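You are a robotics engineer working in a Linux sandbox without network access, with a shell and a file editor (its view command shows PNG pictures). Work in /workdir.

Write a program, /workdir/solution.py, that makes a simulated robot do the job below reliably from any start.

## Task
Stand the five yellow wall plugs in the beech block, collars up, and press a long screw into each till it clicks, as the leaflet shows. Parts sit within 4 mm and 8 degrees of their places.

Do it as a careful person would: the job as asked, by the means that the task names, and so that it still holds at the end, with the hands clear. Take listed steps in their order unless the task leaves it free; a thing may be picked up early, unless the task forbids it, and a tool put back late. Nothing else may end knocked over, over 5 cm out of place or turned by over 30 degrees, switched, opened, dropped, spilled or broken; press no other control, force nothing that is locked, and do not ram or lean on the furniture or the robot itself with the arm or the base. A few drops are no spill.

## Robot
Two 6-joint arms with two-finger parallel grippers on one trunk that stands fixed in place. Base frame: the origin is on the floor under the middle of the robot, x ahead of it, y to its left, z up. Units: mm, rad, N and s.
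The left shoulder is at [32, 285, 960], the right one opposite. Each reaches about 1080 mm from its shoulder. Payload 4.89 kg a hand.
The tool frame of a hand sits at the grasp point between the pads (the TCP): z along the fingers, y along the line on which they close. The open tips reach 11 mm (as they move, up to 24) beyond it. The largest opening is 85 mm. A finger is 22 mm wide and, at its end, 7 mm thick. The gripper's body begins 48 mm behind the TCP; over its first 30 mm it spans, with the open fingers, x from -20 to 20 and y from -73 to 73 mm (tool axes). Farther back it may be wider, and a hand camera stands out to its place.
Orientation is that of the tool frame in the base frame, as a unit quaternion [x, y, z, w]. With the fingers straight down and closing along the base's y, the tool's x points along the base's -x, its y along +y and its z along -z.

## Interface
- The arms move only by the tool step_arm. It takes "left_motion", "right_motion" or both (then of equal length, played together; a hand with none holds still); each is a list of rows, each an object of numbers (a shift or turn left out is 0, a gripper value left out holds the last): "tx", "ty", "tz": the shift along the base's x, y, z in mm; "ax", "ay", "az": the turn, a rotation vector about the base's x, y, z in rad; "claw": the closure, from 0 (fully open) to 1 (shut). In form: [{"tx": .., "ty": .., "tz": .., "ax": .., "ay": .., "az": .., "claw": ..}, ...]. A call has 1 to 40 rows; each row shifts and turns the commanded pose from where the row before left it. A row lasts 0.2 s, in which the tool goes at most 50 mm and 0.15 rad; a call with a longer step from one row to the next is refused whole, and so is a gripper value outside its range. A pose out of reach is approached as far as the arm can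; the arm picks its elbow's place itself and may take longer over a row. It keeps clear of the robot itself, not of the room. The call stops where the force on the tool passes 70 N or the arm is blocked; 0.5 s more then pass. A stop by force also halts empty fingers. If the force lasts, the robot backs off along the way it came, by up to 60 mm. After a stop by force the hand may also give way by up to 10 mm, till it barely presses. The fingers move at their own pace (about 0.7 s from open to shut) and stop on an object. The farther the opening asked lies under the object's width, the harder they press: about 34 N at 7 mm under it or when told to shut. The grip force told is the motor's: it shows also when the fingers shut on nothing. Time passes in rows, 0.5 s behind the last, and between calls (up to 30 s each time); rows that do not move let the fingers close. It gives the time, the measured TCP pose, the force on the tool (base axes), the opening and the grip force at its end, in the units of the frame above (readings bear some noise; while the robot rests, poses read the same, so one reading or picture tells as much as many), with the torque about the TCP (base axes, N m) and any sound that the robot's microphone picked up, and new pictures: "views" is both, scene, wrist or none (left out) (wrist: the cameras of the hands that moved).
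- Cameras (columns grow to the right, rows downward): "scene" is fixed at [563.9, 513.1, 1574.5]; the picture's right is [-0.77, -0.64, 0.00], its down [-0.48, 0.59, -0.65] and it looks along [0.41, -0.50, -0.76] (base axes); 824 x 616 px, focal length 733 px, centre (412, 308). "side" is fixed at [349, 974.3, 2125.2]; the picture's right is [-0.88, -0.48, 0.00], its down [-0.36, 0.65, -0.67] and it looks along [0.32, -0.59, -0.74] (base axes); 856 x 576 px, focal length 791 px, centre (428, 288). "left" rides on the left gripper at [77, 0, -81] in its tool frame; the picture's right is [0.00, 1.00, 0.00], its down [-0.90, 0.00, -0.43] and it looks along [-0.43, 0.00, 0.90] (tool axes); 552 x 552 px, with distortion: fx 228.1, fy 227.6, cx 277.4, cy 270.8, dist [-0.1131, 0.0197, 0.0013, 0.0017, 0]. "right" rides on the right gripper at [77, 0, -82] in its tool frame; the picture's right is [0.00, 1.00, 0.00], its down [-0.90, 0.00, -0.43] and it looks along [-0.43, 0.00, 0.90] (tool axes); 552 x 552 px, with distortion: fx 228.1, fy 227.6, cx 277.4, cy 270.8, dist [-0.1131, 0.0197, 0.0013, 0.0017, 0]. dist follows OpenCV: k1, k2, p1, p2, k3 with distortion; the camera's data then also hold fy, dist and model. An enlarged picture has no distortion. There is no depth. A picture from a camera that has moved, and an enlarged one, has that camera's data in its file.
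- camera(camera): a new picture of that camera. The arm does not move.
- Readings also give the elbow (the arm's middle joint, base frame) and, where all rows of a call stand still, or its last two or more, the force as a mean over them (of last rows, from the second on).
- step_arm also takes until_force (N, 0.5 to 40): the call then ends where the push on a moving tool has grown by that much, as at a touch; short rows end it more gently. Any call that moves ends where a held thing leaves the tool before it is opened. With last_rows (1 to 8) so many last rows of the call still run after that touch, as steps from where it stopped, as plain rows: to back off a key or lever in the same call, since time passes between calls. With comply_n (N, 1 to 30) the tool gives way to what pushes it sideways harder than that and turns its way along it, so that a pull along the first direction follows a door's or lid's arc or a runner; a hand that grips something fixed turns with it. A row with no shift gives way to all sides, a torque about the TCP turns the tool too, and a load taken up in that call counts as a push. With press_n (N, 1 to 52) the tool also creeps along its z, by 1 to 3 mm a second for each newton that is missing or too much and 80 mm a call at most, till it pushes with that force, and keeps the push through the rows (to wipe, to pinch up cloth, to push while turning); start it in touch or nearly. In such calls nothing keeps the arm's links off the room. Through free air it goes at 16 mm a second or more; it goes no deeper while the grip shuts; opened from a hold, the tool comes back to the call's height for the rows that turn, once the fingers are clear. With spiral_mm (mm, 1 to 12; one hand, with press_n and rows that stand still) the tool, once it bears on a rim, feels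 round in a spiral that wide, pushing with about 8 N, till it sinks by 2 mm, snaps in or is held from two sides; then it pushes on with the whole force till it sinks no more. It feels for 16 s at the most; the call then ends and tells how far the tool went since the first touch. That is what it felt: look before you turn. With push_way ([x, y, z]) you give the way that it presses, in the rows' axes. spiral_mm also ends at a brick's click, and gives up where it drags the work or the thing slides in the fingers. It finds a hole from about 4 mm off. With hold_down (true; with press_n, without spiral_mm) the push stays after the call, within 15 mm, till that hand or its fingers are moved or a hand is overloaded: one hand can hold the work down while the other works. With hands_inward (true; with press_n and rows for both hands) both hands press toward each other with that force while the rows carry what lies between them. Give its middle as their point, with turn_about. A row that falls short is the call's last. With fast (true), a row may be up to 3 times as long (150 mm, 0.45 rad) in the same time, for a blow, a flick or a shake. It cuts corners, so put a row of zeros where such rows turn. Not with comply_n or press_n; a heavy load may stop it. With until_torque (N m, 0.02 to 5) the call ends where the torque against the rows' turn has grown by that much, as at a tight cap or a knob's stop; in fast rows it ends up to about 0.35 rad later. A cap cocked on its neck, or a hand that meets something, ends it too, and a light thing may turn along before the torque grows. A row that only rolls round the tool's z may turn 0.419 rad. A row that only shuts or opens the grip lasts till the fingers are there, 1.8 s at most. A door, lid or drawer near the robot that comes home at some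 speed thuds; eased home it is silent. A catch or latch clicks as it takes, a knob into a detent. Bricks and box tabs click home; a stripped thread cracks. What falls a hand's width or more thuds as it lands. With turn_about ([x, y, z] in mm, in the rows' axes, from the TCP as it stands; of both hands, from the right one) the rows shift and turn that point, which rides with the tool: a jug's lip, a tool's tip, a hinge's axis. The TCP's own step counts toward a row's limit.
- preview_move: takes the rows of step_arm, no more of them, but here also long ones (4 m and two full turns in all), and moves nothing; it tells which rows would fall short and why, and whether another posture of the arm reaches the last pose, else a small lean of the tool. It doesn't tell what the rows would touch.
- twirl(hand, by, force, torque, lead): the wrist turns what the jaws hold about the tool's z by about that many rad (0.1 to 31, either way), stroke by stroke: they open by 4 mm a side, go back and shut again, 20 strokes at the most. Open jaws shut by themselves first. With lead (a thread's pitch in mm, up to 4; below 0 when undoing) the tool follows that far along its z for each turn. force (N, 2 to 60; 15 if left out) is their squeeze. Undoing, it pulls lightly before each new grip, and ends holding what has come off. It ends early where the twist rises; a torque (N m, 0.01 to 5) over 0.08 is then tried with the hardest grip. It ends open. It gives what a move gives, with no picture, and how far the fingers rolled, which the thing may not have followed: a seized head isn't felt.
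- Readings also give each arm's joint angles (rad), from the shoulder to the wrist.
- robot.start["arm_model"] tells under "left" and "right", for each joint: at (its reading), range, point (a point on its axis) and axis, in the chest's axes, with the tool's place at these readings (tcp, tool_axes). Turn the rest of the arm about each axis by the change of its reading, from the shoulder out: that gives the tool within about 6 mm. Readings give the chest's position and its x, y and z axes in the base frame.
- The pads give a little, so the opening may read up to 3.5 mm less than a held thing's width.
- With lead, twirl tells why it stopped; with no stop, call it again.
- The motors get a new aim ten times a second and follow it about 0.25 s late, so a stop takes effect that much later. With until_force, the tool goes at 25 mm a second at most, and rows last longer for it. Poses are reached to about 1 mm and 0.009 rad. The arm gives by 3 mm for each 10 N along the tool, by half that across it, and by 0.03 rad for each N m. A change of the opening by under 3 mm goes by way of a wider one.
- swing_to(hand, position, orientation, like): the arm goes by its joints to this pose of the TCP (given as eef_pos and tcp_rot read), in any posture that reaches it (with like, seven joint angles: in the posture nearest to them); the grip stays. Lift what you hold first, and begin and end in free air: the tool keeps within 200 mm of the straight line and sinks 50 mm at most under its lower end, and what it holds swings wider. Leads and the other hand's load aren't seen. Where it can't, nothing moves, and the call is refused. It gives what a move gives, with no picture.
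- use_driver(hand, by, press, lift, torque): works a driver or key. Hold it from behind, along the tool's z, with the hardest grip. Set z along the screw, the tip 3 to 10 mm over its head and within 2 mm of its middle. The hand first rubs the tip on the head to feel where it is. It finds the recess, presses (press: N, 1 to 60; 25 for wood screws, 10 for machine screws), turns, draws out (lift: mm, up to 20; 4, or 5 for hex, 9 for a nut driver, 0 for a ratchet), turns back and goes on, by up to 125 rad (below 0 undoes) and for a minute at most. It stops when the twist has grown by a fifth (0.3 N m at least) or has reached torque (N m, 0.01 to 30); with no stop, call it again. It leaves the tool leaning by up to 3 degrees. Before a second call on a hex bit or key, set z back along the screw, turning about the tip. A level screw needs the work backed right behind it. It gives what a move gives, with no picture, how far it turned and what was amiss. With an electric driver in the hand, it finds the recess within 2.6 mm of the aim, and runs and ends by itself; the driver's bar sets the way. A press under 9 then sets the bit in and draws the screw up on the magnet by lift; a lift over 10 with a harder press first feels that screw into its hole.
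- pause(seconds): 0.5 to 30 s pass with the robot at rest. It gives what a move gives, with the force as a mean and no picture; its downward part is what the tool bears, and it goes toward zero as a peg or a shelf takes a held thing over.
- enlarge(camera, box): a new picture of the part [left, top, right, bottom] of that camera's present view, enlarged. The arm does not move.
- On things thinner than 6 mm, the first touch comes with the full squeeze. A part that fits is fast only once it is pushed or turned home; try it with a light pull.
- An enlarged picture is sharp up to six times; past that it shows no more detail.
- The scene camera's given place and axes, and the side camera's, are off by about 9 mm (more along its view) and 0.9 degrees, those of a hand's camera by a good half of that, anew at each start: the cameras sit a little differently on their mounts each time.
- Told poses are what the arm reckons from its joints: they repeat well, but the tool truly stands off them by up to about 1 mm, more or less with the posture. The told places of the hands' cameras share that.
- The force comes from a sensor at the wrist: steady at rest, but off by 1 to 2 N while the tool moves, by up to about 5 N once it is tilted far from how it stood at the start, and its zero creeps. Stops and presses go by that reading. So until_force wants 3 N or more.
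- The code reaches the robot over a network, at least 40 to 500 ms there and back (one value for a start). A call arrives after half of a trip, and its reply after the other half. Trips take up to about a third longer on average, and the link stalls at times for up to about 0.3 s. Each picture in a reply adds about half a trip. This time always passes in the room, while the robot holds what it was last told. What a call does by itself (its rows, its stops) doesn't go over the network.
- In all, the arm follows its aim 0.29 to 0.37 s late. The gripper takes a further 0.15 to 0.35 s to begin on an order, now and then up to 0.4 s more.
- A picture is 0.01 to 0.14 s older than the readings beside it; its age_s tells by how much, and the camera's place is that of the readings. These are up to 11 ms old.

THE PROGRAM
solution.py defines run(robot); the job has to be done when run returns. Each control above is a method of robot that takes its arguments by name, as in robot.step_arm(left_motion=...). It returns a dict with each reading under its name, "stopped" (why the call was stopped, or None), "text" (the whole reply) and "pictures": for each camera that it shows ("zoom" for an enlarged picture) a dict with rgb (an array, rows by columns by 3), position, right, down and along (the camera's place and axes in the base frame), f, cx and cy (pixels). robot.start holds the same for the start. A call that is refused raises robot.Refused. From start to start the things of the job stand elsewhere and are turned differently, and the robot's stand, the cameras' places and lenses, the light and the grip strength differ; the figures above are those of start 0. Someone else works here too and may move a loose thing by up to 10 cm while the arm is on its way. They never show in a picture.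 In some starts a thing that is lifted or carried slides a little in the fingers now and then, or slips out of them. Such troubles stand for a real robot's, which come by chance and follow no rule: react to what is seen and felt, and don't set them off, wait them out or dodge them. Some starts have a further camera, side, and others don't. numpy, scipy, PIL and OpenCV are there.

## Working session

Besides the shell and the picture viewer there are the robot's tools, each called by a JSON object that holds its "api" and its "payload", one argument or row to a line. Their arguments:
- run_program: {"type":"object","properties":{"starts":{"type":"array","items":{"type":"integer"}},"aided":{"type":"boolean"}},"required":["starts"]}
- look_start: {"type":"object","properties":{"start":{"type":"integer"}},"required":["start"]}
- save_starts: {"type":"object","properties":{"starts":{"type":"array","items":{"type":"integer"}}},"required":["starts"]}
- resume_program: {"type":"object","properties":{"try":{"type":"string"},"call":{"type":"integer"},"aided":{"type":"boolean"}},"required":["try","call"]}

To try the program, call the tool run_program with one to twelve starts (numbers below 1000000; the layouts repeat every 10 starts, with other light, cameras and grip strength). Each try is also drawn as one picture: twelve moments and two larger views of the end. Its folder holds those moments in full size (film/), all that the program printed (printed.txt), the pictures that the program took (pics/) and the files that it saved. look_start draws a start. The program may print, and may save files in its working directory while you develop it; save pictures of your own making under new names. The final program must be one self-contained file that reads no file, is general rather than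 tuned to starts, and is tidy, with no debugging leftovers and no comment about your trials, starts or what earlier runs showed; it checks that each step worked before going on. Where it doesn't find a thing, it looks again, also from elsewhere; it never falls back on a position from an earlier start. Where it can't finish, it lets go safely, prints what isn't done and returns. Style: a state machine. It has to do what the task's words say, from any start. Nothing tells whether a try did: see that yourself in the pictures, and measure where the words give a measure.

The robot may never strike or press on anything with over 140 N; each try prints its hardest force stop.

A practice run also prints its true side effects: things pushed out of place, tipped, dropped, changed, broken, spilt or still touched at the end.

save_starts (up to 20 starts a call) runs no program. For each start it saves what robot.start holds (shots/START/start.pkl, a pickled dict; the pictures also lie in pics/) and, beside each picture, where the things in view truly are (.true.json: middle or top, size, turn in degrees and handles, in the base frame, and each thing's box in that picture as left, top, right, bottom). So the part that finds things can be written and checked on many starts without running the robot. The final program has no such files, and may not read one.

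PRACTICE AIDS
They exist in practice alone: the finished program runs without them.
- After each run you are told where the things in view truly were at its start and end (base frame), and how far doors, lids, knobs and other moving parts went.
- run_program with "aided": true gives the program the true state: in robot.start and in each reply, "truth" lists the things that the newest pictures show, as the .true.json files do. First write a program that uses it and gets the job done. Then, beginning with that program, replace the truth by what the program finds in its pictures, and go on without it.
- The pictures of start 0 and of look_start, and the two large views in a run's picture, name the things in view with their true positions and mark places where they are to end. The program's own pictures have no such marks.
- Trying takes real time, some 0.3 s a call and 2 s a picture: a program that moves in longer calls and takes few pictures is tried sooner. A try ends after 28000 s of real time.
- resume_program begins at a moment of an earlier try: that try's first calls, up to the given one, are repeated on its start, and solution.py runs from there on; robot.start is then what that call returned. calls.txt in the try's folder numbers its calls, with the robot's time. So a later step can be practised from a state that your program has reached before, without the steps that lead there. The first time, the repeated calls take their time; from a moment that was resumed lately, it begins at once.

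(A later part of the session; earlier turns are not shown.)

```bash
cd /workdir; cat > summ.py <<'E'
import json,pickle,glob,numpy as np
from PIL import Image
for s in range(20):
    d=pickle.load(open(f'shots/{s}/start.pkl','rb'))
    th={}
    for f in glob.glob(f'shots/{s}/pics/*.true.json'):
        for t in json.load(open(f))['things']:
            if 'size' not in t: print('nosize',f,t); continue
            th[(t['name'],tuple(t['centre']))]=t
    print('==',s,list(d['pictures']), d['left_eef_pos'],d['right_eef_pos'], d['left_tcp_rot'],d['right_tcp_rot'],d['pictures']['scene']['position'], d['chest position'] if 'chest position' in d else '')
    for nm in ['beech plug block','long frame screw','yellow wall plug']:
        L=[t for k,t in sorted(th.items()) if k[0]==nm]
        if not L: continue
        print('   ',nm,len(L),L[0]['centre'],L[-1]['centre'],L[0]['size'],[t['yaw'] for t in L],L[0]['tilt'],L[0]['foot_top_z'])
    print('   ',set(k[0] for k in th))
E
python3 summ.py
python3 - <<'E'
from PIL import Image
for part in range(2):
    W=Image.new('RGB',(1650,1230))
    for i in range(6 if part==0 else 4):
        s=i+part*6
        im=Image.open(f'/workdir/shots/{s}/pics/000_scene.png'); print(s,im.size)
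        im.thumbnail((825,410*2))
        im=im.resize((550,int(im.size[1]*550/im.size[0])))
        W.paste(im,((i%3)*550,(i//3)*450))
    W.crop((0,0,1650,900)).save(f'/workdir/pics/m{part}.png')
E
```

```text
== 0 ['scene', 'right', 'left', 'side'] [592.6, 174.7, 1048.4] [513.5, -224.3, 1076.1] [0.0, 1.0, 0.0, 0.0] [0.0, 1.0, 0.0, 0.0] [ 563.9  513.1 1574.5] [0.0, -0.1, 959.9]
    beech plug block 1 [803.0, 31.0, 769.0] [803.0, 31.0, 769.0] [260.0, 90.0, 58.0] [140.0] 0 [740.0, 798.0]
    long frame screw 5 [910.0, -344.0, 793.0] [929.0, -187.0, 793.0] [15.0, 15.0, 93.0] [-5.0, -28.0, -51.0, -74.0, -97.0] 2 [746.0, 839.0]
    yellow wall plug 5 [870.0, 268.0, 759.0] [1022.0, 261.0, 759.0] [14.0, 13.0, 80.0] [-4.0, -4.0, -4.0, -4.0, -4.0] 90 [751.0, 767.0]
    {'long frame screw', 'yellow wall plug', 'beech plug block'}
== 1 ['scene', 'right', 'left', 'side'] [545.9, 270.3, 1100.2] [302.7, -510.8, 1023.2] [0.0, 1.0, 0.0, 0.0] [0.0, 1.0, 0.0, 0.0] [ 355.5 1050.1 1722.6] [0.1, -0.1, 960.0]
    beech plug block 1 [815.0, 102.0, 769.0] [815.0, 102.0, 769.0] [260.0, 90.0, 58.0] [-145.0] 0 [740.0, 798.0]
    long frame screw 5 [873.0, -255.0, 793.0] [894.0, -98.0, 793.0] [15.0, 15.0, 93.0] [-5.0, -28.0, -51.0, -74.0, -97.0] 2 [746.0, 839.0]
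    yellow wall plug 5 [869.0, 360.0, 759.0] [1021.0, 360.0, 759.0] [14.0, 13.0, 80.0] [-1.0, -1.0, -1.0, -1.0, -1.0] 90 [751.0, 767.0]
    {'long frame screw', 'yellow wall plug', 'beech plug block'}
nosize shots/2/pics/000_side.true.json {'name': 'blue shorts', 'centre': [982.0, -409.0, 772.0], 'corners': [[1061.0, -319.0, 743.0], [925.0, -321.0, 745.0], [911.0, -485.0, 755.0], [1087.0, -458.0, 753.0]], 'top_z': 855.0, 'own_corners': [[946.0, -448.0, 741.0], [1062.0, -422.0, 741.0], [1016.0, -374.0, 744.0], [984.0, -351.0, 741.0]], 'lies_open': 0.23, 'neck': [1011.0, -305.0, 760.0], 'box': [565, 552, 673, 576]}
nosize shots/2/pics/000_scene.true.json {'name': 'blue shorts', 'centre': [982.0, -409.0, 772.0], 'corners': [[1061.0, -319.0, 743.0], [925.0, -321.0, 745.0], [911.0, -485.0, 755.0], [1087.0, -458.0, 753.0]], 'top_z': 855.0, 'own_corners': [[946.0, -448.0, 741.0], [1062.0, -422.0, 741.0], [1016.0, -374.0, 744.0], [984.0, -351.0, 741.0]], 'lies_open': 0.23, 'neck': [1011.0, -305.0, 760.0], 'box': [428, 118, 552, 216]}
nosize shots/2/pics/000_right.true.json {'name': 'blue shorts', 'centre': [982.0, -409.0, 772.0], 'corners': [[1061.0, -319.0, 743.0], [925.0, -321.0, 745.0], [911.0, -485.0, 755.0], [1087.0, -458.0, 753.0]], 'top_z': 855.0, 'own_corners': [[946.0, -448.0, 741.0], [1062.0, -422.0, 741.0], [1016.0, -374.0, 744.0], [984.0, -351.0, 741.0]], 'lies_open': 0.23, 'neck': [1011.0, -305.0, 760.0], 'box': [177, 309, 258, 394]}
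nosize shots/2/pics/000_left.true.json {'name': 'blue shorts', 'centre': [982.0, -409.0, 772.0], 'corners': [[1061.0, -319.0, 743.0], [925.0, -321.0, 745.0], [911.0, -485.0, 755.0], [1087.0, -458.0, 753.0]], 'top_z': 855.0, 'own_corners': [[946.0, -448.0, 741.0], [1062.0, -422.0, 741.0], [1016.0, -374.0, 744.0], [984.0, -351.0, 741.0]], 'lies_open': 0.23, 'neck': [1011.0, -305.0, 760.0], 'box': [-5, 352, 45, 406]}
== 2 ['scene', 'right', 'left', 'side'] [598.8, 349.2, 1021.8] [674.4, -258.5, 1035.7] [0.001, 1.0, -0.001, 0.001] [0.001, 1.0, 0.002, 0.0] [ 533.8  636.8 1501.8] [-0.2, 0.0, 959.9]
    beech plug block 1 [843.0, 137.0, 769.0] [843.0, 137.0, 769.0] [260.0, 90.0, 58.0] [-5.0] 0 [740.0, 798.0]
    long frame screw 5 [879.0, -245.0, 793.0] [907.0, -89.0, 793.0] [15.0, 15.0, 93.0] [-8.0, -31.0, -54.0, -77.0, -100.0] 2 [746.0, 839.0]
    yellow wall plug 5 [868.0, 365.0, 759.0] [1019.0, 384.0, 759.0] [14.0, 13.0, 80.0] [6.0, 6.0, 6.0, 6.0, 6.0] 90 [751.0, 767.0]
    {'beech plug block', 'brown screw stand', 'grey plug tray', 'long frame screw', 'yellow wall plug'}
== 3 ['scene', 'right', 'left', 'side'] [669.3, 235.0, 1035.4] [530.8, -180.0, 1019.4] [0.0, 1.0, 0.0, 0.0] [0.0, 1.0, 0.0, 0.0] [ 501.2 -406.2 1605.7] [-0.0, -0.1, 960.0]
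    beech plug block 1 [770.0, -3.0, 769.0] [770.0, -3.0, 769.0] [260.0, 90.0, 58.0] [92.0] 0 [740.0, 798.0]
    long frame screw 5 [908.0, -289.0, 793.0] [924.0, -132.0, 793.0] [15.0, 15.0, 93.0] [-4.0, -27.0, -50.0, -73.0, -96.0] 2 [746.0, 839.0]
    yellow wall plug 5 [868.0, 314.0, 759.0] [1020.0, 316.0, 759.0] [14.0, 13.0, 80.0] [0.0, 0.0, 0.0, 0.0, 0.0] 90 [751.0, 767.0]
    {'long frame screw', 'yellow wall plug', 'grey plug tray', 'beech plug block'}
nosize shots/4/pics/000_side.true.json {'name': 'blue shorts', 'centre': [982.0, -459.0, 772.0], 'corners': [[1061.0, -369.0, 743.0], [925.0, -371.0, 745.0], [911.0, -535.0, 755.0], [1087.0, -508.0, 753.0]], 'top_z': 855.0, 'own_corners': [[946.0, -498.0, 741.0], [1062.0, -472.0, 741.0], [1016.0, -424.0, 744.0], [984.0, -401.0, 741.0]], 'lies_open': 0.23, 'neck': [1011.0, -355.0, 760.0], 'box': [466, 137, 553, 205]}
nosize shots/4/pics/000_scene.true.json {'name': 'blue shorts', 'centre': [982.0, -459.0, 772.0], 'corners': [[1061.0, -369.0, 743.0], [925.0, -371.0, 745.0], [911.0, -535.0, 755.0], [1087.0, -508.0, 753.0]], 'top_z': 855.0, 'own_corners': [[946.0, -498.0, 741.0], [1062.0, -472.0, 741.0], [1016.0, -424.0, 744.0], [984.0, -401.0, 741.0]], 'lies_open': 0.23, 'neck': [1011.0, -355.0, 760.0], 'box': [472, 66, 606, 167]}
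nosize shots/4/pics/000_right.true.json {'name': 'blue shorts', 'centre': [982.0, -459.0, 772.0], 'corners': [[1061.0, -369.0, 743.0], [925.0, -371.0, 745.0], [911.0, -535.0, 755.0], [1087.0, -508.0, 753.0]], 'top_z': 855.0, 'own_corners': [[946.0, -498.0, 741.0], [1062.0, -472.0, 741.0], [1016.0, -424.0, 744.0], [984.0, -401.0, 741.0]], 'lies_open': 0.23, 'neck': [1011.0, -355.0, 760.0], 'box': [143, 309, 249, 407]}
nosize shots/4/pics/000_left.true.json {'name': 'blue shorts', 'centre': [982.0, -459.0, 772.0], 'corners': [[1061.0, -369.0, 743.0], [925.0, -371.0, 745.0], [911.0, -535.0, 755.0], [1087.0, -508.0, 753.0]], 'top_z': 855.0, 'own_corners': [[946.0, -498.0, 741.0], [1062.0, -472.0, 741.0], [1016.0, -424.0, 744.0], [984.0, -401.0, 741.0]], 'lies_open': 0.23, 'neck': [1011.0, -355.0, 760.0], 'box': [-5, 347, 62, 418]}
== 4 ['scene', 'right', 'left', 'side'] [549.6, 279.7, 1042.2] [707.7, -290.4, 1000.8] [0.0, 1.0, 0.0, 0.002] [0.0, 1.0, 0.0, -0.001] [ 491.4  426.5 1632.6] [0.0, -0.2, 959.9]
    beech plug block 1 [890.0, 67.0, 769.0] [890.0, 67.0, 769.0] [260.0, 90.0, 58.0] [151.0] 0 [740.0, 798.0]
    long frame screw 5 [849.0, -137.0, 793.0] [889.0, -290.0, 793.0] [15.0, 15.0, 93.0] [-75.0, -52.0, -29.0, -6.0, 17.0] 2 [746.0, 839.0]
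    yellow wall plug 5 [869.0, 310.0, 759.0] [1021.0, 310.0, 759.0] [14.0, 13.0, 80.0] [-1.0, -1.0, -1.0, -1.0, -1.0] 90 [751.0, 767.0]
    {'long frame screw', 'yellow wall plug', 'brown screw stand', 'beech plug block'}
== 5 ['scene', 'right', 'left', 'side'] [623.7, 294.4, 1077.6] [565.0, -202.8, 1081.1] [0.0, 1.0, -0.001, 0.001] [0.0, 1.0, 0.0, 0.0] [ 790.4  628.8 1519.6] [-0.0, 0.0, 959.9]
    beech plug block 1 [858.0, 62.0, 769.0] [858.0, 62.0, 769.0] [260.0, 90.0, 58.0] [163.0] 0 [740.0, 798.0]
    long frame screw 5 [917.0, -179.0, 793.0] [928.0, -337.0, 793.0] [15.0, 15.0, 93.0] [-86.0, -63.0, -40.0, -17.0, 6.0] 2 [746.0, 839.0]
    yellow wall plug 5 [879.0, 293.0, 759.0] [1031.0, 291.0, 759.0] [14.0, 13.0, 80.0] [-2.0, -2.0, -2.0, -2.0, -2.0] 90 [751.0, 767.0]
    {'long frame screw', 'yellow wall plug', 'beech plug block'}
== 6 ['scene', 'right', 'left', 'side'] [607.7, 268.8, 1040.5] [632.8, -173.3, 1080.1] [-0.001, 1.0, -0.001, 0.001] [-0.002, 1.0, -0.001, -0.001] [ 501.7 1033.4 1558.8] [-0.2, -0.1, 960.0]
    beech plug block 1 [839.0, 93.0, 769.0] [839.0, 93.0, 769.0] [260.0, 90.0, 58.0] [-47.0] 0 [740.0, 798.0]
    long frame screw 5 [881.0, -235.0, 793.0] [907.0, -79.0, 793.0] [15.0, 15.0, 93.0] [-7.0, -30.0, -53.0, -76.0, -99.0] 2 [746.0, 839.0]
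    yellow wall plug 5 [867.0, 363.0, 759.0] [1018.0, 353.0, 759.0] [14.0, 13.0, 80.0] [-5.0, -5.0, -5.0, -5.0, -5.0] 90 [751.0, 767.0]
    {'long frame screw', 'yellow wall plug', 'brown screw stand', 'beech plug block'}
nosize shots/7/pics/000_side.true.json {'name': 'blue shorts', 'centre': [982.0, -509.0, 772.0], 'corners': [[1061.0, -419.0, 743.0], [925.0, -421.0, 745.0], [911.0, -585.0, 755.0], [1087.0, -558.0, 753.0]], 'top_z': 855.0, 'own_corners': [[946.0, -548.0, 741.0], [1062.0, -522.0, 741.0], [1016.0, -474.0, 744.0], [984.0, -451.0, 741.0]], 'lies_open': 0.23, 'neck': [1011.0, -405.0, 760.0], 'box': [437, 192, 511, 246]}
nosize shots/7/pics/000_scene.true.json {'name': 'blue shorts', 'centre': [982.0, -509.0, 772.0], 'corners': [[1061.0, -419.0, 743.0], [925.0, -421.0, 745.0], [911.0, -585.0, 755.0], [1087.0, -558.0, 753.0]], 'top_z': 855.0, 'own_corners': [[946.0, -548.0, 741.0], [1062.0, -522.0, 741.0], [1016.0, -474.0, 744.0], [984.0, -451.0, 741.0]], 'lies_open': 0.23, 'neck': [1011.0, -405.0, 760.0], 'box': [444, 155, 561, 240]}
nosize shots/7/pics/000_right.true.json {'name': 'blue shorts', 'centre': [982.0, -509.0, 772.0], 'corners': [[1061.0, -419.0, 743.0], [925.0, -421.0, 745.0], [911.0, -585.0, 755.0], [1087.0, -558.0, 753.0]], 'top_z': 855.0, 'own_corners': [[946.0, -548.0, 741.0], [1062.0, -522.0, 741.0], [1016.0, -474.0, 744.0], [984.0, -451.0, 741.0]], 'lies_open': 0.23, 'neck': [1011.0, -405.0, 760.0], 'box': [185, 296, 278, 380]}
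nosize shots/7/pics/000_left.true.json {'name': 'blue shorts', 'centre': [982.0, -509.0, 772.0], 'corners': [[1061.0, -419.0, 743.0], [925.0, -421.0, 745.0], [911.0, -585.0, 755.0], [1087.0, -558.0, 753.0]], 'top_z': 855.0, 'own_corners': [[946.0, -548.0, 741.0], [1062.0, -522.0, 741.0], [1016.0, -474.0, 744.0], [984.0, -451.0, 741.0]], 'lies_open': 0.23, 'neck': [1011.0, -405.0, 760.0], 'box': [-3, 397, 4, 405]}
== 7 ['scene', 'right', 'left', 'side'] [408.1, 596.0, 1101.0] [686.4, -409.2, 1057.7] [0.0, 1.0, 0.0, 0.0] [0.0, 1.0, -0.001, 0.0] [ 363.5  782.9 1655. ] [-0.0, -0.0, 960.0]
    beech plug block 1 [807.0, -38.0, 769.0] [807.0, -38.0, 769.0] [260.0, 90.0, 58.0] [168.0] 0 [740.0, 798.0]
    long frame screw 5 [890.0, -346.0, 793.0] [906.0, -189.0, 793.0] [15.0, 15.0, 93.0] [-4.0, -27.0, -50.0, -73.0, -96.0] 2 [746.0, 839.0]
    yellow wall plug 5 [877.0, 272.0, 759.0] [1029.0, 271.0, 759.0] [14.0, 13.0, 80.0] [-1.0, -1.0, -1.0, -1.0, -1.0] 90 [751.0, 767.0]
    {'long frame screw', 'yellow wall plug', 'brown screw stand', 'beech plug block'}
== 8 ['scene', 'right', 'left', 'side'] [391.7, 612.1, 1006.7] [663.5, -218.1, 1050.4] [0.0, 1.0, 0.0, 0.0] [0.0, 1.0, 0.0, 0.0] [ 539.4  981.7 1497.5] [-0.2, -0.0, 960.0]
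    beech plug block 1 [863.0, 61.0, 769.0] [863.0, 61.0, 769.0] [260.0, 90.0, 58.0] [176.0] 0 [740.0, 798.0]
    long frame screw 5 [907.0, -177.0, 793.0] [925.0, -334.0, 793.0] [15.0, 15.0, 93.0] [-83.0, -60.0, -37.0, -14.0, 9.0] 2 [746.0, 839.0]
    yellow wall plug 5 [866.0, 285.0, 759.0] [1018.0, 293.0, 759.0] [14.0, 13.0, 80.0] [2.0, 2.0, 2.0, 2.0, 2.0] 90 [751.0, 767.0]
    {'long frame screw', 'yellow wall plug', 'brown screw stand', 'beech plug block'}
== 9 ['scene', 'right', 'left', 'side'] [608.5, 235.7, 1080.8] [588.4, -241.4, 1067.8] [0.0, 1.0, 0.0, 0.0] [0.0, 1.0, 0.0, 0.0] [ 479.2  623.1 1902.3] [-0.1, -0.0, 959.9]
    beech plug block 1 [890.0, 81.0, 769.0] [890.0, 81.0, 769.0] [260.0, 90.0, 58.0] [-6.0] 0 [740.0, 798.0]
    long frame screw 5 [843.0, -293.0, 793.0] [846.0, -135.0, 793.0] [15.0, 15.0, 93.0] [1.0, -68.0, -22.0, -45.0, -91.0] 2 [746.0, 839.0]
    yellow wall plug 5 [869.0, 310.0, 759.0] [1021.0, 310.0, 759.0] [14.0, 13.0, 80.0] [-1.0, -1.0, -1.0, -1.0, -1.0] 90 [751.0, 767.0]
    {'long frame screw', 'yellow wall plug', 'brown screw stand', 'beech plug block'}
== 10 ['scene', 'right', 'left', 'side'] [583.7, 185.3, 1063.7] [613.5, -216.0, 1061.6] [-0.001, 1.0, 0.0, 0.001] [0.0, 1.0, 0.0, 0.0] [ 482.6  632.9 1367.1] [-0.2, -0.0, 959.9]
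    beech plug block 1 [803.0, 31.0, 769.0] [803.0, 31.0, 769.0] [260.0, 90.0, 58.0] [140.0] 0 [740.0, 798.0]
    long frame screw 5 [910.0, -344.0, 793.0] [929.0, -187.0, 793.0] [15.0, 15.0, 93.0] [-5.0, -28.0, -51.0, -74.0, -97.0] 2 [746.0, 839.0]
    yellow wall plug 5 [870.0, 268.0, 759.0] [1022.0, 261.0, 759.0] [14.0, 13.0, 80.0] [-4.0, -4.0, -4.0, -4.0, -4.0] 90 [751.0, 767.0]
    {'long frame screw', 'yellow wall plug', 'brown screw stand', 'beech plug block'}
== 11 ['scene', 'right', 'left', 'side'] [667.2, 291.9, 1082.1] [645.5, -163.6, 1009.3] [0.001, 1.0, 0.0, 0.0] [0.0, 1.0, 0.0, -0.001] [1031.4  684.  1505.7] [-0.1, -0.1, 960.1]
    beech plug block 1 [815.0, 102.0, 769.0] [815.0, 102.0, 769.0] [260.0, 90.0, 58.0] [-145.0] 0 [740.0, 798.0]
    long frame screw 5 [873.0, -255.0, 793.0] [894.0, -98.0, 793.0] [15.0, 15.0, 93.0] [-5.0, -28.0, -51.0, -74.0, -97.0] 2 [746.0, 839.0]
    yellow wall plug 5 [869.0, 360.0, 759.0] [1021.0, 360.0, 759.0] [14.0, 13.0, 80.0] [-1.0, -1.0, -1.0, -1.0, -1.0] 90 [751.0, 767.0]
    {'beech plug block', 'brown screw stand', 'grey plug tray', 'long frame screw', 'yellow wall plug'}
== 12 ['scene', 'right', 'left', 'side'] [605.1, 335.5, 1026.2] [634.3, -188.4, 1010.7] [0.0, 1.0, 0.0, 0.001] [0.0, 1.0, 0.0, 0.0] [ 978.4  807.1 1380. ] [-0.2, -0.2, 960.0]
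    beech plug block 1 [843.0, 137.0, 769.0] [843.0, 137.0, 769.0] [260.0, 90.0, 58.0] [-5.0] 0 [740.0, 798.0]
    long frame screw 5 [879.0, -245.0, 793.0] [907.0, -89.0, 793.0] [15.0, 15.0, 93.0] [-8.0, -31.0, -54.0, -77.0, -100.0] 2 [746.0, 839.0]
    yellow wall plug 5 [868.0, 365.0, 759.0] [1019.0, 384.0, 759.0] [14.0, 13.0, 80.0] [6.0, 6.0, 6.0, 6.0, 6.0] 90 [751.0, 767.0]
    {'beech plug block', 'brown screw stand', 'grey plug tray', 'long frame screw', 'yellow wall plug'}
== 13 ['scene', 'right', 'left', 'side'] [689.5, 228.4, 1020.2] [663.4, -236.6, 1059.7] [0.0, 1.0, 0.0, 0.001] [0.001, 1.0, 0.001, 0.001] [ 814.2  645.6 1541.7] [-0.1, 0.1, 960.1]
    beech plug block 1 [770.0, -3.0, 769.0] [770.0, -3.0, 769.0] [260.0, 90.0, 58.0] [92.0] 0 [740.0, 798.0]
    long frame screw 5 [908.0, -289.0, 793.0] [924.0, -132.0, 793.0] [15.0, 15.0, 93.0] [-4.0, -27.0, -50.0, -73.0, -96.0] 2 [746.0, 839.0]
    yellow wall plug 5 [868.0, 314.0, 759.0] [1020.0, 316.0, 759.0] [14.0, 13.0, 80.0] [0.0, 0.0, 0.0, 0.0, 0.0] 90 [751.0, 767.0]
    {'beech plug block', 'brown screw stand', 'grey plug tray', 'long frame screw', 'yellow wall plug'}
== 14 ['scene', 'right', 'left', 'side'] [392.7, 620.1, 1063.7] [613.8, -246.6, 1094.1] [0.0, 1.0, -0.001, -0.001] [0.0, 1.0, 0.0, 0.0] [ 353.5  912.3 1521.3] [0.1, 0.0, 960.0]
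    beech plug block 1 [890.0, 67.0, 769.0] [890.0, 67.0, 769.0] [260.0, 90.0, 58.0] [151.0] 0 [740.0, 798.0]
    long frame screw 5 [849.0, -137.0, 793.0] [889.0, -290.0, 793.0] [15.0, 15.0, 93.0] [-75.0, -52.0, -29.0, -6.0, 17.0] 2 [746.0, 839.0]
    yellow wall plug 5 [869.0, 310.0, 759.0] [1021.0, 310.0, 759.0] [14.0, 13.0, 80.0] [-1.0, -1.0, -1.0, -1.0, -1.0] 90 [751.0, 767.0]
    {'long frame screw', 'yellow wall plug', 'brown screw stand', 'beech plug block'}
== 15 ['scene', 'right', 'left', 'side'] [394.7, 611.4, 1034.2] [619.9, -339.0, 1096.5] [0.0, 1.0, 0.0, 0.0] [0.0, 1.0, 0.0, 0.0] [ 223.4 1092.8 1800.9] [-0.0, 0.1, 959.9]
    beech plug block 1 [858.0, 62.0, 769.0] [858.0, 62.0, 769.0] [260.0, 90.0, 58.0] [163.0] 0 [740.0, 798.0]
    long frame screw 5 [917.0, -179.0, 793.0] [928.0, -337.0, 793.0] [15.0, 15.0, 93.0] [-86.0, -63.0, -40.0, -17.0, 6.0] 2 [746.0, 839.0]
    yellow wall plug 5 [879.0, 293.0, 759.0] [1031.0, 291.0, 759.0] [14.0, 13.0, 80.0] [-2.0, -2.0, -2.0, -2.0, -2.0] 90 [751.0, 767.0]
    {'long frame screw', 'yellow wall plug', 'beech plug block'}
== 16 ['scene', 'right', 'left', 'side'] [633.8, 362.8, 1064.7] [302.5, -510.0, 1064.4] [0.0, 1.0, 0.0, 0.0] [0.001, 1.0, -0.001, 0.001] [ 951.1  584.2 1745.8] [0.0, -0.1, 960.0]
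    beech plug block 1 [839.0, 93.0, 769.0] [839.0, 93.0, 769.0] [260.0, 90.0, 58.0] [-47.0] 0 [740.0, 798.0]
    long frame screw 5 [881.0, -235.0, 793.0] [907.0, -79.0, 793.0] [15.0, 15.0, 93.0] [-7.0, -30.0, -53.0, -76.0, -99.0] 2 [746.0, 839.0]
    yellow wall plug 5 [867.0, 363.0, 759.0] [1018.0, 353.0, 759.0] [14.0, 13.0, 80.0] [-5.0, -5.0, -5.0, -5.0, -5.0] 90 [751.0, 767.0]
    {'long frame screw', 'yellow wall plug', 'grey plug tray', 'beech plug block'}
== 17 ['scene', 'right', 'left', 'side'] [621.1, 277.7, 1065.3] [632.7, -285.3, 1043.7] [0.0, 1.0, 0.0, 0.0] [0.0, 1.0, 0.0, 0.001] [ 673.6  649.1 1468.4] [-0.0, 0.1, 960.0]
    beech plug block 1 [807.0, -38.0, 769.0] [807.0, -38.0, 769.0] [260.0, 90.0, 58.0] [168.0] 0 [740.0, 798.0]
    long frame screw 5 [890.0, -346.0, 793.0] [906.0, -189.0, 793.0] [15.0, 15.0, 93.0] [-4.0, -27.0, -50.0, -73.0, -96.0] 2 [746.0, 839.0]
    yellow wall plug 5 [877.0, 272.0, 759.0] [1029.0, 271.0, 759.0] [14.0, 13.0, 80.0] [-1.0, -1.0, -1.0, -1.0, -1.0] 90 [751.0, 767.0]
    {'long frame screw', 'yellow wall plug', 'brown screw stand', 'beech plug block'}
nosize shots/18/pics/000_side.true.json {'name': 'teal t-shirt', 'centre': [977.0, 519.0, 777.0], 'corners': [[893.0, 564.0, 744.0], [873.0, 448.0, 745.0], [999.0, 440.0, 748.0], [1083.0, 572.0, 746.0]], 'top_z': 864.0, 'own_corners': [[977.0, 439.0, 742.0], [966.0, 513.0, 741.0], [1071.0, 568.0, 741.0], [894.0, 465.0, 741.0]], 'lies_open': 0.19, 'neck': [991.0, 603.0, 745.0], 'box': [181, 454, 310, 543]}
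nosize shots/18/pics/000_scene.true.json {'name': 'teal t-shirt', 'centre': [977.0, 519.0, 777.0], 'corners': [[893.0, 564.0, 744.0], [873.0, 448.0, 745.0], [999.0, 440.0, 748.0], [1083.0, 572.0, 746.0]], 'top_z': 864.0, 'own_corners': [[977.0, 439.0, 742.0], [966.0, 513.0, 741.0], [1071.0, 568.0, 741.0], [894.0, 465.0, 741.0]], 'lies_open': 0.19, 'neck': [991.0, 603.0, 745.0], 'box': [333, 58, 433, 165]}
nosize shots/18/pics/000_right.true.json {'name': 'teal t-shirt', 'centre': [977.0, 519.0, 777.0], 'corners': [[893.0, 564.0, 744.0], [873.0, 448.0, 745.0], [999.0, 440.0, 748.0], [1083.0, 572.0, 746.0]], 'top_z': 864.0, 'own_corners': [[977.0, 439.0, 742.0], [966.0, 513.0, 741.0], [1071.0, 568.0, 741.0], [894.0, 465.0, 741.0]], 'lies_open': 0.19, 'neck': [991.0, 603.0, 745.0], 'box': [521, 340, 565, 407]}
nosize shots/18/pics/000_left.true.json {'name': 'teal t-shirt', 'centre': [977.0, 519.0, 777.0], 'corners': [[893.0, 564.0, 744.0], [873.0, 448.0, 745.0], [999.0, 440.0, 748.0], [1083.0, 572.0, 746.0]], 'top_z': 864.0, 'own_corners': [[977.0, 439.0, 742.0], [966.0, 513.0, 741.0], [1071.0, 568.0, 741.0], [894.0, 465.0, 741.0]], 'lies_open': 0.19, 'neck': [991.0, 603.0, 745.0], 'box': [307, 295, 383, 391]}
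== 18 ['scene', 'right', 'left', 'side'] [702.6, 361.3, 1052.0] [566.3, -273.7, 1049.8] [0.0, 1.0, 0.0, 0.0] [0.0, 1.0, 0.0, 0.0] [ 646.  -510.7 1590.9] [0.1, 0.1, 960.1]
    beech plug block 1 [863.0, 61.0, 769.0] [863.0, 61.0, 769.0] [260.0, 90.0, 58.0] [176.0] 0 [740.0, 798.0]
    long frame screw 5 [907.0, -177.0, 793.0] [925.0, -334.0, 793.0] [15.0, 15.0, 93.0] [-83.0, -60.0, -37.0, -14.0, 9.0] 2 [746.0, 839.0]
    yellow wall plug 5 [866.0, 285.0, 759.0] [1018.0, 293.0, 759.0] [14.0, 13.0, 80.0] [2.0, 2.0, 2.0, 2.0, 2.0] 90 [751.0, 767.0]
    {'long frame screw', 'yellow wall plug', 'grey plug tray', 'beech plug block'}
== 19 ['scene', 'right', 'left', 'side'] [387.3, 622.2, 1107.8] [585.9, -179.2, 1051.4] [0.001, 1.0, 0.001, 0.0] [0.0, 1.0, 0.0, -0.001] [ 329.8  725.2 1717.6] [-0.0, 0.1, 960.0]
    beech plug block 1 [890.0, 81.0, 769.0] [890.0, 81.0, 769.0] [260.0, 90.0, 58.0] [-6.0] 0 [740.0, 798.0]
    long frame screw 5 [843.0, -293.0, 793.0] [846.0, -135.0, 793.0] [15.0, 15.0, 93.0] [1.0, -68.0, -22.0, -45.0, -91.0] 2 [746.0, 839.0]
    yellow wall plug 5 [869.0, 310.0, 759.0] [1021.0, 310.0, 759.0] [14.0, 13.0, 80.0] [-1.0, -1.0, -1.0, -1.0, -1.0] 90 [751.0, 767.0]
    {'long frame screw', 'yellow wall plug', 'brown screw stand', 'beech plug block'}
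0 (824, 616)
1 (824, 616)
2 (824, 616)
3 (824, 616)
4 (824, 616)
5 (824, 616)
6 (824, 616)
7 (824, 616)
8 (824, 616)
9 (824, 616)
```

View /workdir/pics/m0.png

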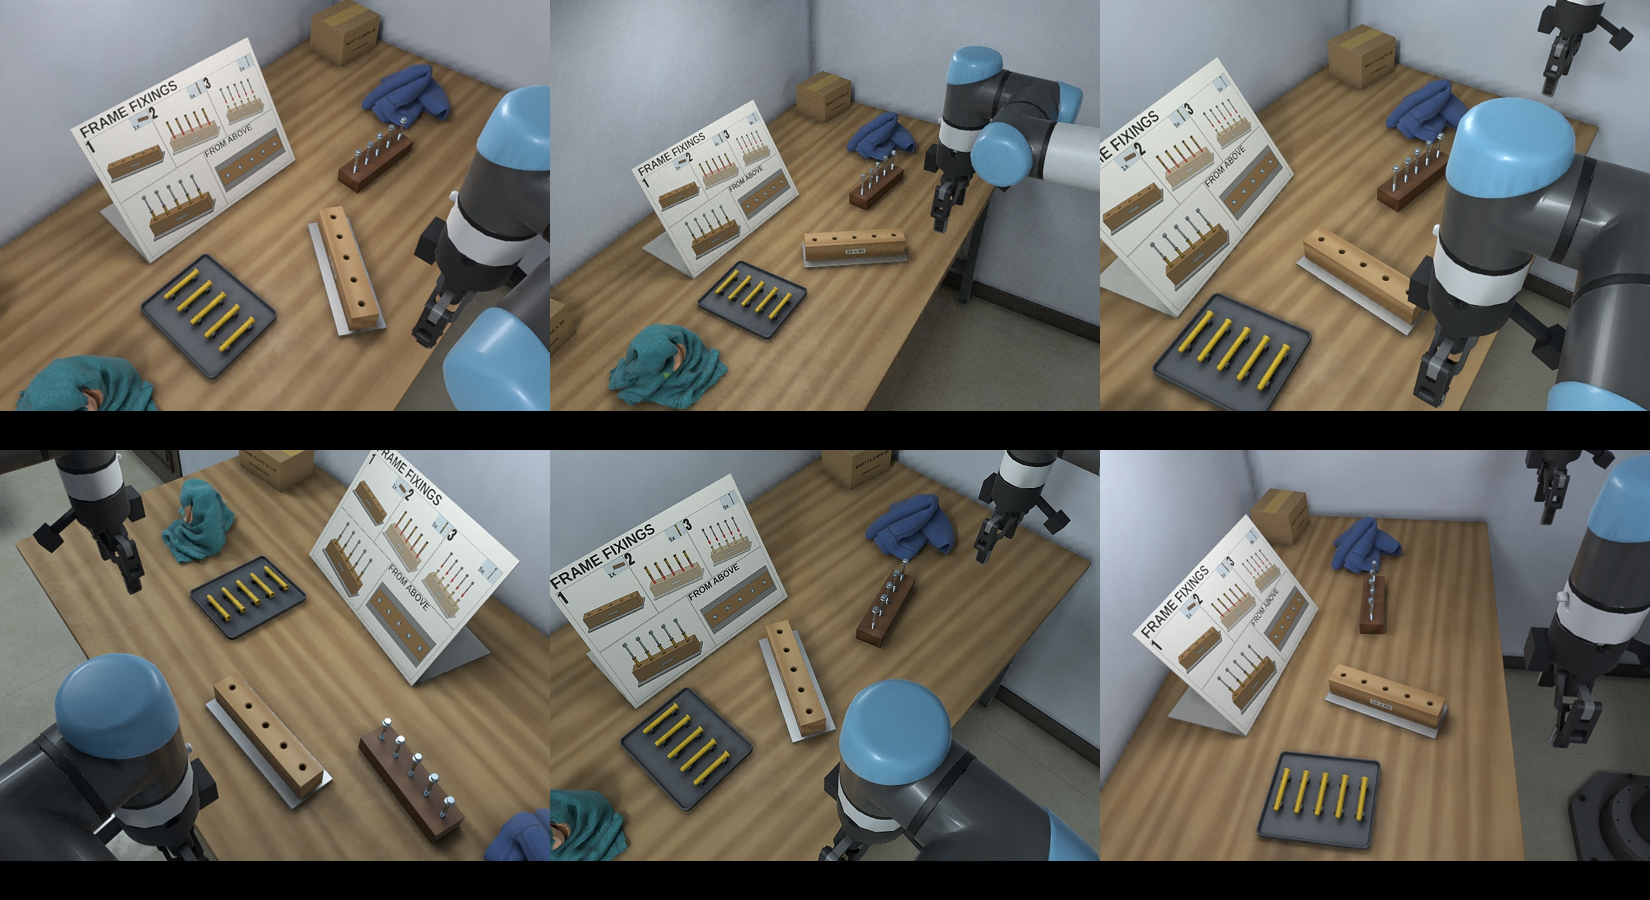

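View /workdir/pics/m1.png

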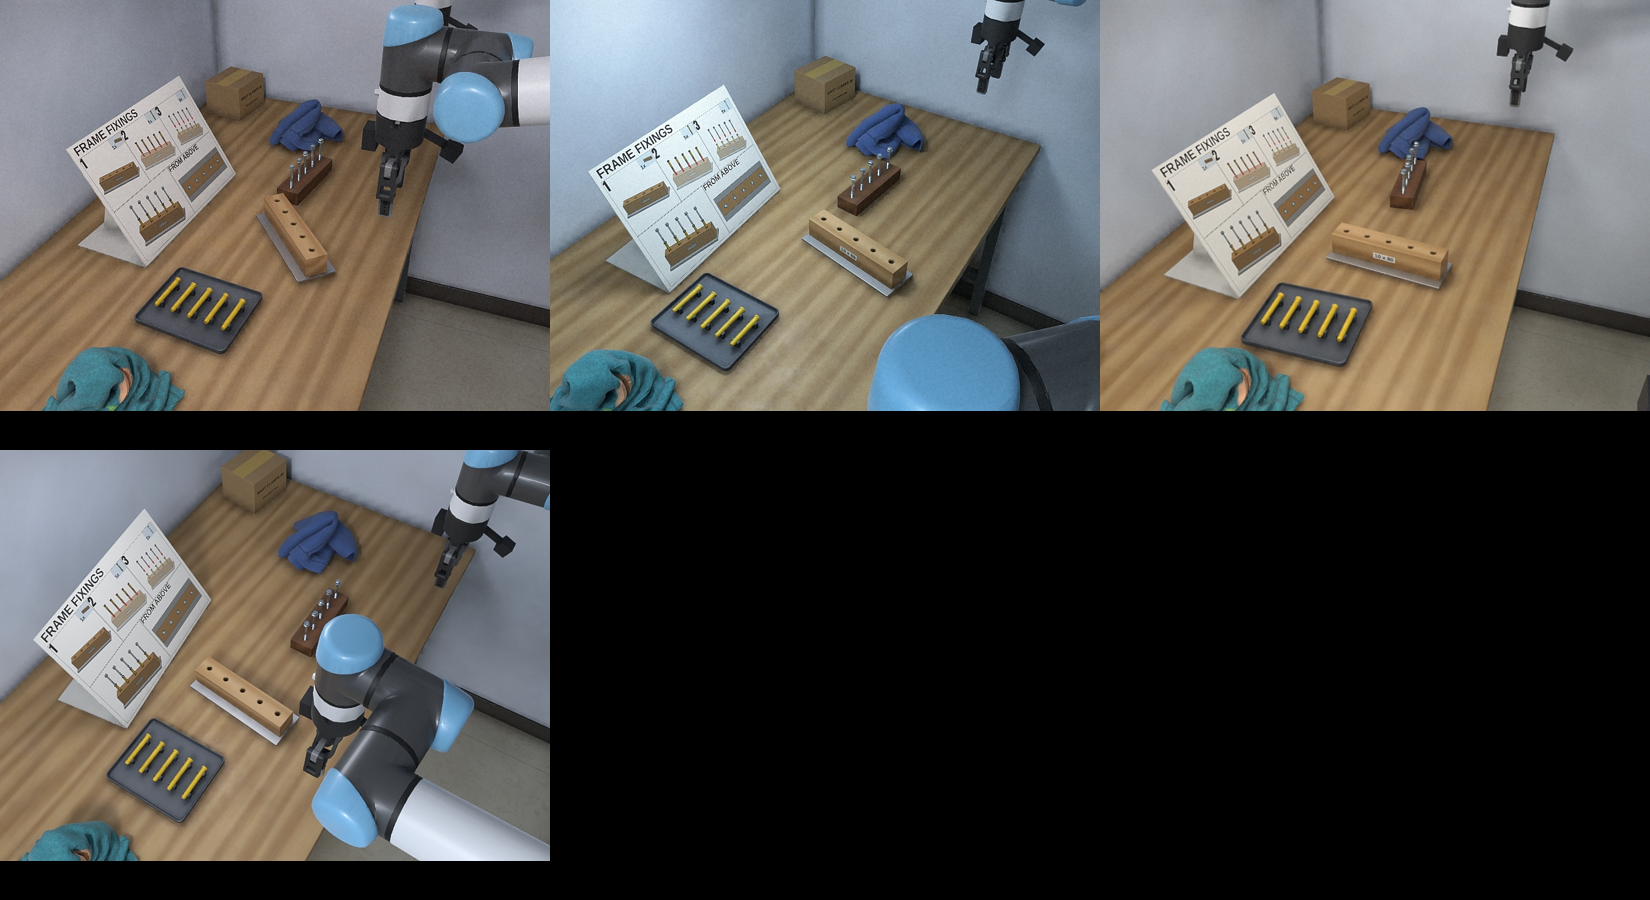

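```bash
cd /workdir; cat > solution.py <<'E'
import numpy as np
from PIL import Image
def run(robot):
    for i,box in enumerate([[100,50,440,400],[170,240,340,380],[220,110,340,240],[320,70,410,200],[310,180,440,300],[230,390,400,540],[450,300,590,510],[495,165,625,295]]):
        r=robot.enlarge(camera='scene',box=box)
        print(r['text'])
        print({k:(v if k!='rgb' else v.shape) for k,v in r['pictures']['zoom'].items()})
    r=robot.enlarge(camera='left',box=[270,310,370,410])
    print({k:(v if k!='rgb' else v.shape) for k,v in r['pictures']['zoom'].items()})
    print(r.keys())
E
```

```text
(no output)
```

{"api": "run_program", "payload": {
  "starts": [0],
  "aided": true
}}

```text
start 0: the program ran to its end; ended at 1 s after 9 calls; force stops 0; side effects: none; picture: runs/002_start0/film.png
truly, at the start (base frame, mm): beech plug block middle [803.0, 31.0, 769.0], turned 140.0 degrees; yellow wall plug middle [870.0, 268.0, 759.0], turned -4.0 degrees; yellow wall plug middle [908.0, 266.0, 759.0], turned -4.0 degrees; yellow wall plug middle [946.0, 264.0, 759.0], turned -4.0 degrees; yellow wall plug middle [984.0, 263.0, 759.0], turned -4.0 degrees; yellow wall plug middle [1022.0, 261.0, 759.0], turned -4.0 degrees; long frame screw middle [929.0, -187.0, 793.0], turned -97.0 degrees; long frame screw middle [924.0, -225.0, 793.0], turned -74.0 degrees; long frame screw middle [921.0, -264.0, 793.0], turned -51.0 degrees; long frame screw middle [916.0, -304.0, 793.0], turned -28.0 degrees; long frame screw middle [910.0, -344.0, 793.0], turned -5.0 degrees
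truly, at the end (base frame, mm): beech plug block middle [803.0, 31.0, 769.0], turned 140.0 degrees; yellow wall plug middle [870.0, 268.0, 759.0], turned -4.0 degrees; yellow wall plug middle [908.0, 266.0, 759.0], turned -4.0 degrees; yellow wall plug middle [946.0, 264.0, 759.0], turned -4.0 degrees; yellow wall plug middle [984.0, 263.0, 759.0], turned -4.0 degrees; yellow wall plug middle [1022.0, 261.0, 759.0], turned -4.0 degrees; long frame screw middle [929.0, -187.0, 793.0], turned -97.0 degrees; long frame screw middle [924.0, -225.0, 793.0], turned -74.0 degrees; long frame screw middle [921.0, -264.0, 793.0], turned -51.0 degrees; long frame screw middle [916.0, -304.0, 793.0], turned -28.0 degrees; long frame screw middle [910.0, -344.0, 793.0], turned -5.0 degrees
}
4.40 times; it has an f, cx and cy of its own
{'position': array([ 563.9,  513.1, 1574.5]), 'right': array([-0.7714, -0.6364,  0.    ]), 'down': array([-0.4848,  0.5875, -0.6479]), 'along': array([ 0.4123, -0.4998, -0.7617]), 'f': 3223.8, 'cx': 1102.8, 'cy': 299.2, 'age_s': 0.029, 'rgb': (616, 824, 3)}
4.74 times; it has an f, cx and cy of its own
{'position': array([ 563.9,  513.1, 1574.5]), 'right': array([-0.7714, -0.6364,  0.    ]), 'down': array([-0.4848,  0.5875, -0.6479]), 'along': array([ 0.4123, -0.4998, -0.7617]), 'f': 3471.8, 'cx': 1037.5, 'cy': 938.2, 'age_s': 0.03, 'rgb': (616, 824, 3)}
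4.74 times; it has an f, cx and cy of its own
{'position': array([ 563.9,  513.1, 1574.5]), 'right': array([-0.7714, -0.6364,  0.    ]), 'down': array([-0.4848,  0.5875, -0.6479]), 'along': array([ 0.4123, -0.4998, -0.7617]), 'f': 3471.8, 'cx': 634.7, 'cy': 1127.8, 'age_s': 0.05, 'rgb': (616, 824, 3)}
5.13 times; it has an f, cx and cy of its own
{'position': array([ 563.9,  513.1, 1574.5]), 'right': array([-0.7714, -0.6364,  0.    ]), 'down': array([-0.4848,  0.5875, -0.6479]), 'along': array([ 0.4123, -0.4998, -0.7617]), 'f': 3761.1, 'cx': 601.9, 'cy': 657.1, 'age_s': 0.024, 'rgb': (616, 824, 3)}
4.11 times; it has an f, cx and cy of its own
{'position': array([ 563.9,  513.1, 1574.5]), 'right': array([-0.7714, -0.6364,  0.    ]), 'down': array([-0.4848,  0.5875, -0.6479]), 'along': array([ 0.4123, -0.4998, -0.7617]), 'f': 3008.9, 'cx': 810.3, 'cy': -336.7, 'age_s': 0.021, 'rgb': (616, 824, 3)}
2.93 times; it has an f, cx and cy of its own
{'position': array([ 563.9,  513.1, 1574.5]), 'right': array([-0.7714, -0.6364,  0.    ]), 'down': array([-0.4848,  0.5875, -0.6479]), 'along': array([ 0.4123, -0.4998, -0.7617]), 'f': 2149.2, 'cx': 95.2, 'cy': 23.5, 'age_s': 0.028, 'rgb': (616, 824, 3)}
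4.74 times; it has an f, cx and cy of its own
{'position': array([ 563.9,  513.1, 1574.5]), 'right': array([-0.7714, -0.6364,  0.    ]), 'down': array([-0.4848,  0.5875, -0.6479]), 'along': array([ 0.4123, -0.4998, -0.7617]), 'f': 3471.8, 'cx': -289.3, 'cy': 677.6, 'age_s': 0.035, 'rgb': (616, 824, 3)}
{'position': array([ 515.9,  174.3, 1128.7]), 'right': array([ 5.e-04,  1.e+00, -1.e-04]), 'down': array([ 9.033e-01, -4.000e-04,  4.290e-01]), 'along': array([ 4.290e-01, -3.000e-04, -9.033e-01]), 'f': 1160.8, 'cx': 46.4, 'cy': -200.8, 'age_s': 0.022, 'rgb': (552, 552, 3)}
dict_keys(['stopped', 'text', '5.09 times; it has an f, cx and cy of its own', 'truth', 'pictures'])
```

```bash
cd /workdir; ls -R runs | head -60; cat runs/002_start0/calls.txt; python3 - <<'E'
from PIL import Image
import glob
fs=sorted(glob.glob('/workdir/runs/002_start0/pics/*zoom*.png'));print(fs)
def mont(fs,out,c=2):
    W=Image.new('RGB',(824*c,616*((len(fs)+c-1)//c)))
    for i,f in enumerate(fs): W.paste(Image.open(f),((i%c)*824,(i//c)*616))
    W.save(out)
mont(fs[1:5],'/workdir/pics/a.png'); mont(fs[5:9],'/workdir/pics/b.png')
E
```

```text
runs:
002_start0

runs/002_start0:
calls.txt
film
film.png
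pics
printed.txt
solution.py

runs/002_start0/film:
00_0s.png
01_0s.png
02_0s.png
03_0s.png
04_0s.png
05_0s.png
06_1s.png
07_1s.png
08_1s.png
09_1s.png
10_1s.png
11_1s.png

runs/002_start0/pics:
000_left.json
000_left.png
000_right.json
000_right.png
000_scene.json
000_scene.png
000_side.json
000_side.png
001_zoom.json
001_zoom.png
002_zoom.json
002_zoom.png
003_zoom.json
003_zoom.png
004_zoom.json
004_zoom.png
005_zoom.json
005_zoom.png
006_zoom.json
006_zoom.png
007_zoom.json
007_zoom.png
008_zoom.json
008_zoom.png
009_zoom.json
009_zoom.png
1 0.1 s enlarge
2 0.2 s enlarge
3 0.5 s enlarge
4 0.6 s enlarge
5 0.7 s enlarge
6 0.8 s enlarge
7 1.0 s enlarge
8 1.1 s enlarge
9 1.2 s enlarge
['/workdir/runs/002_start0/pics/001_zoom.png', '/workdir/runs/002_start0/pics/002_zoom.png', '/workdir/runs/002_start0/pics/003_zoom.png', '/workdir/runs/002_start0/pics/004_zoom.png', '/workdir/runs/002_start0/pics/005_zoom.png', '/workdir/runs/002_start0/pics/006_zoom.png', '/workdir/runs/002_start0/pics/007_zoom.png', '/workdir/runs/002_start0/pics/008_zoom.png', '/workdir/runs/002_start0/pics/009_zoom.png']
```

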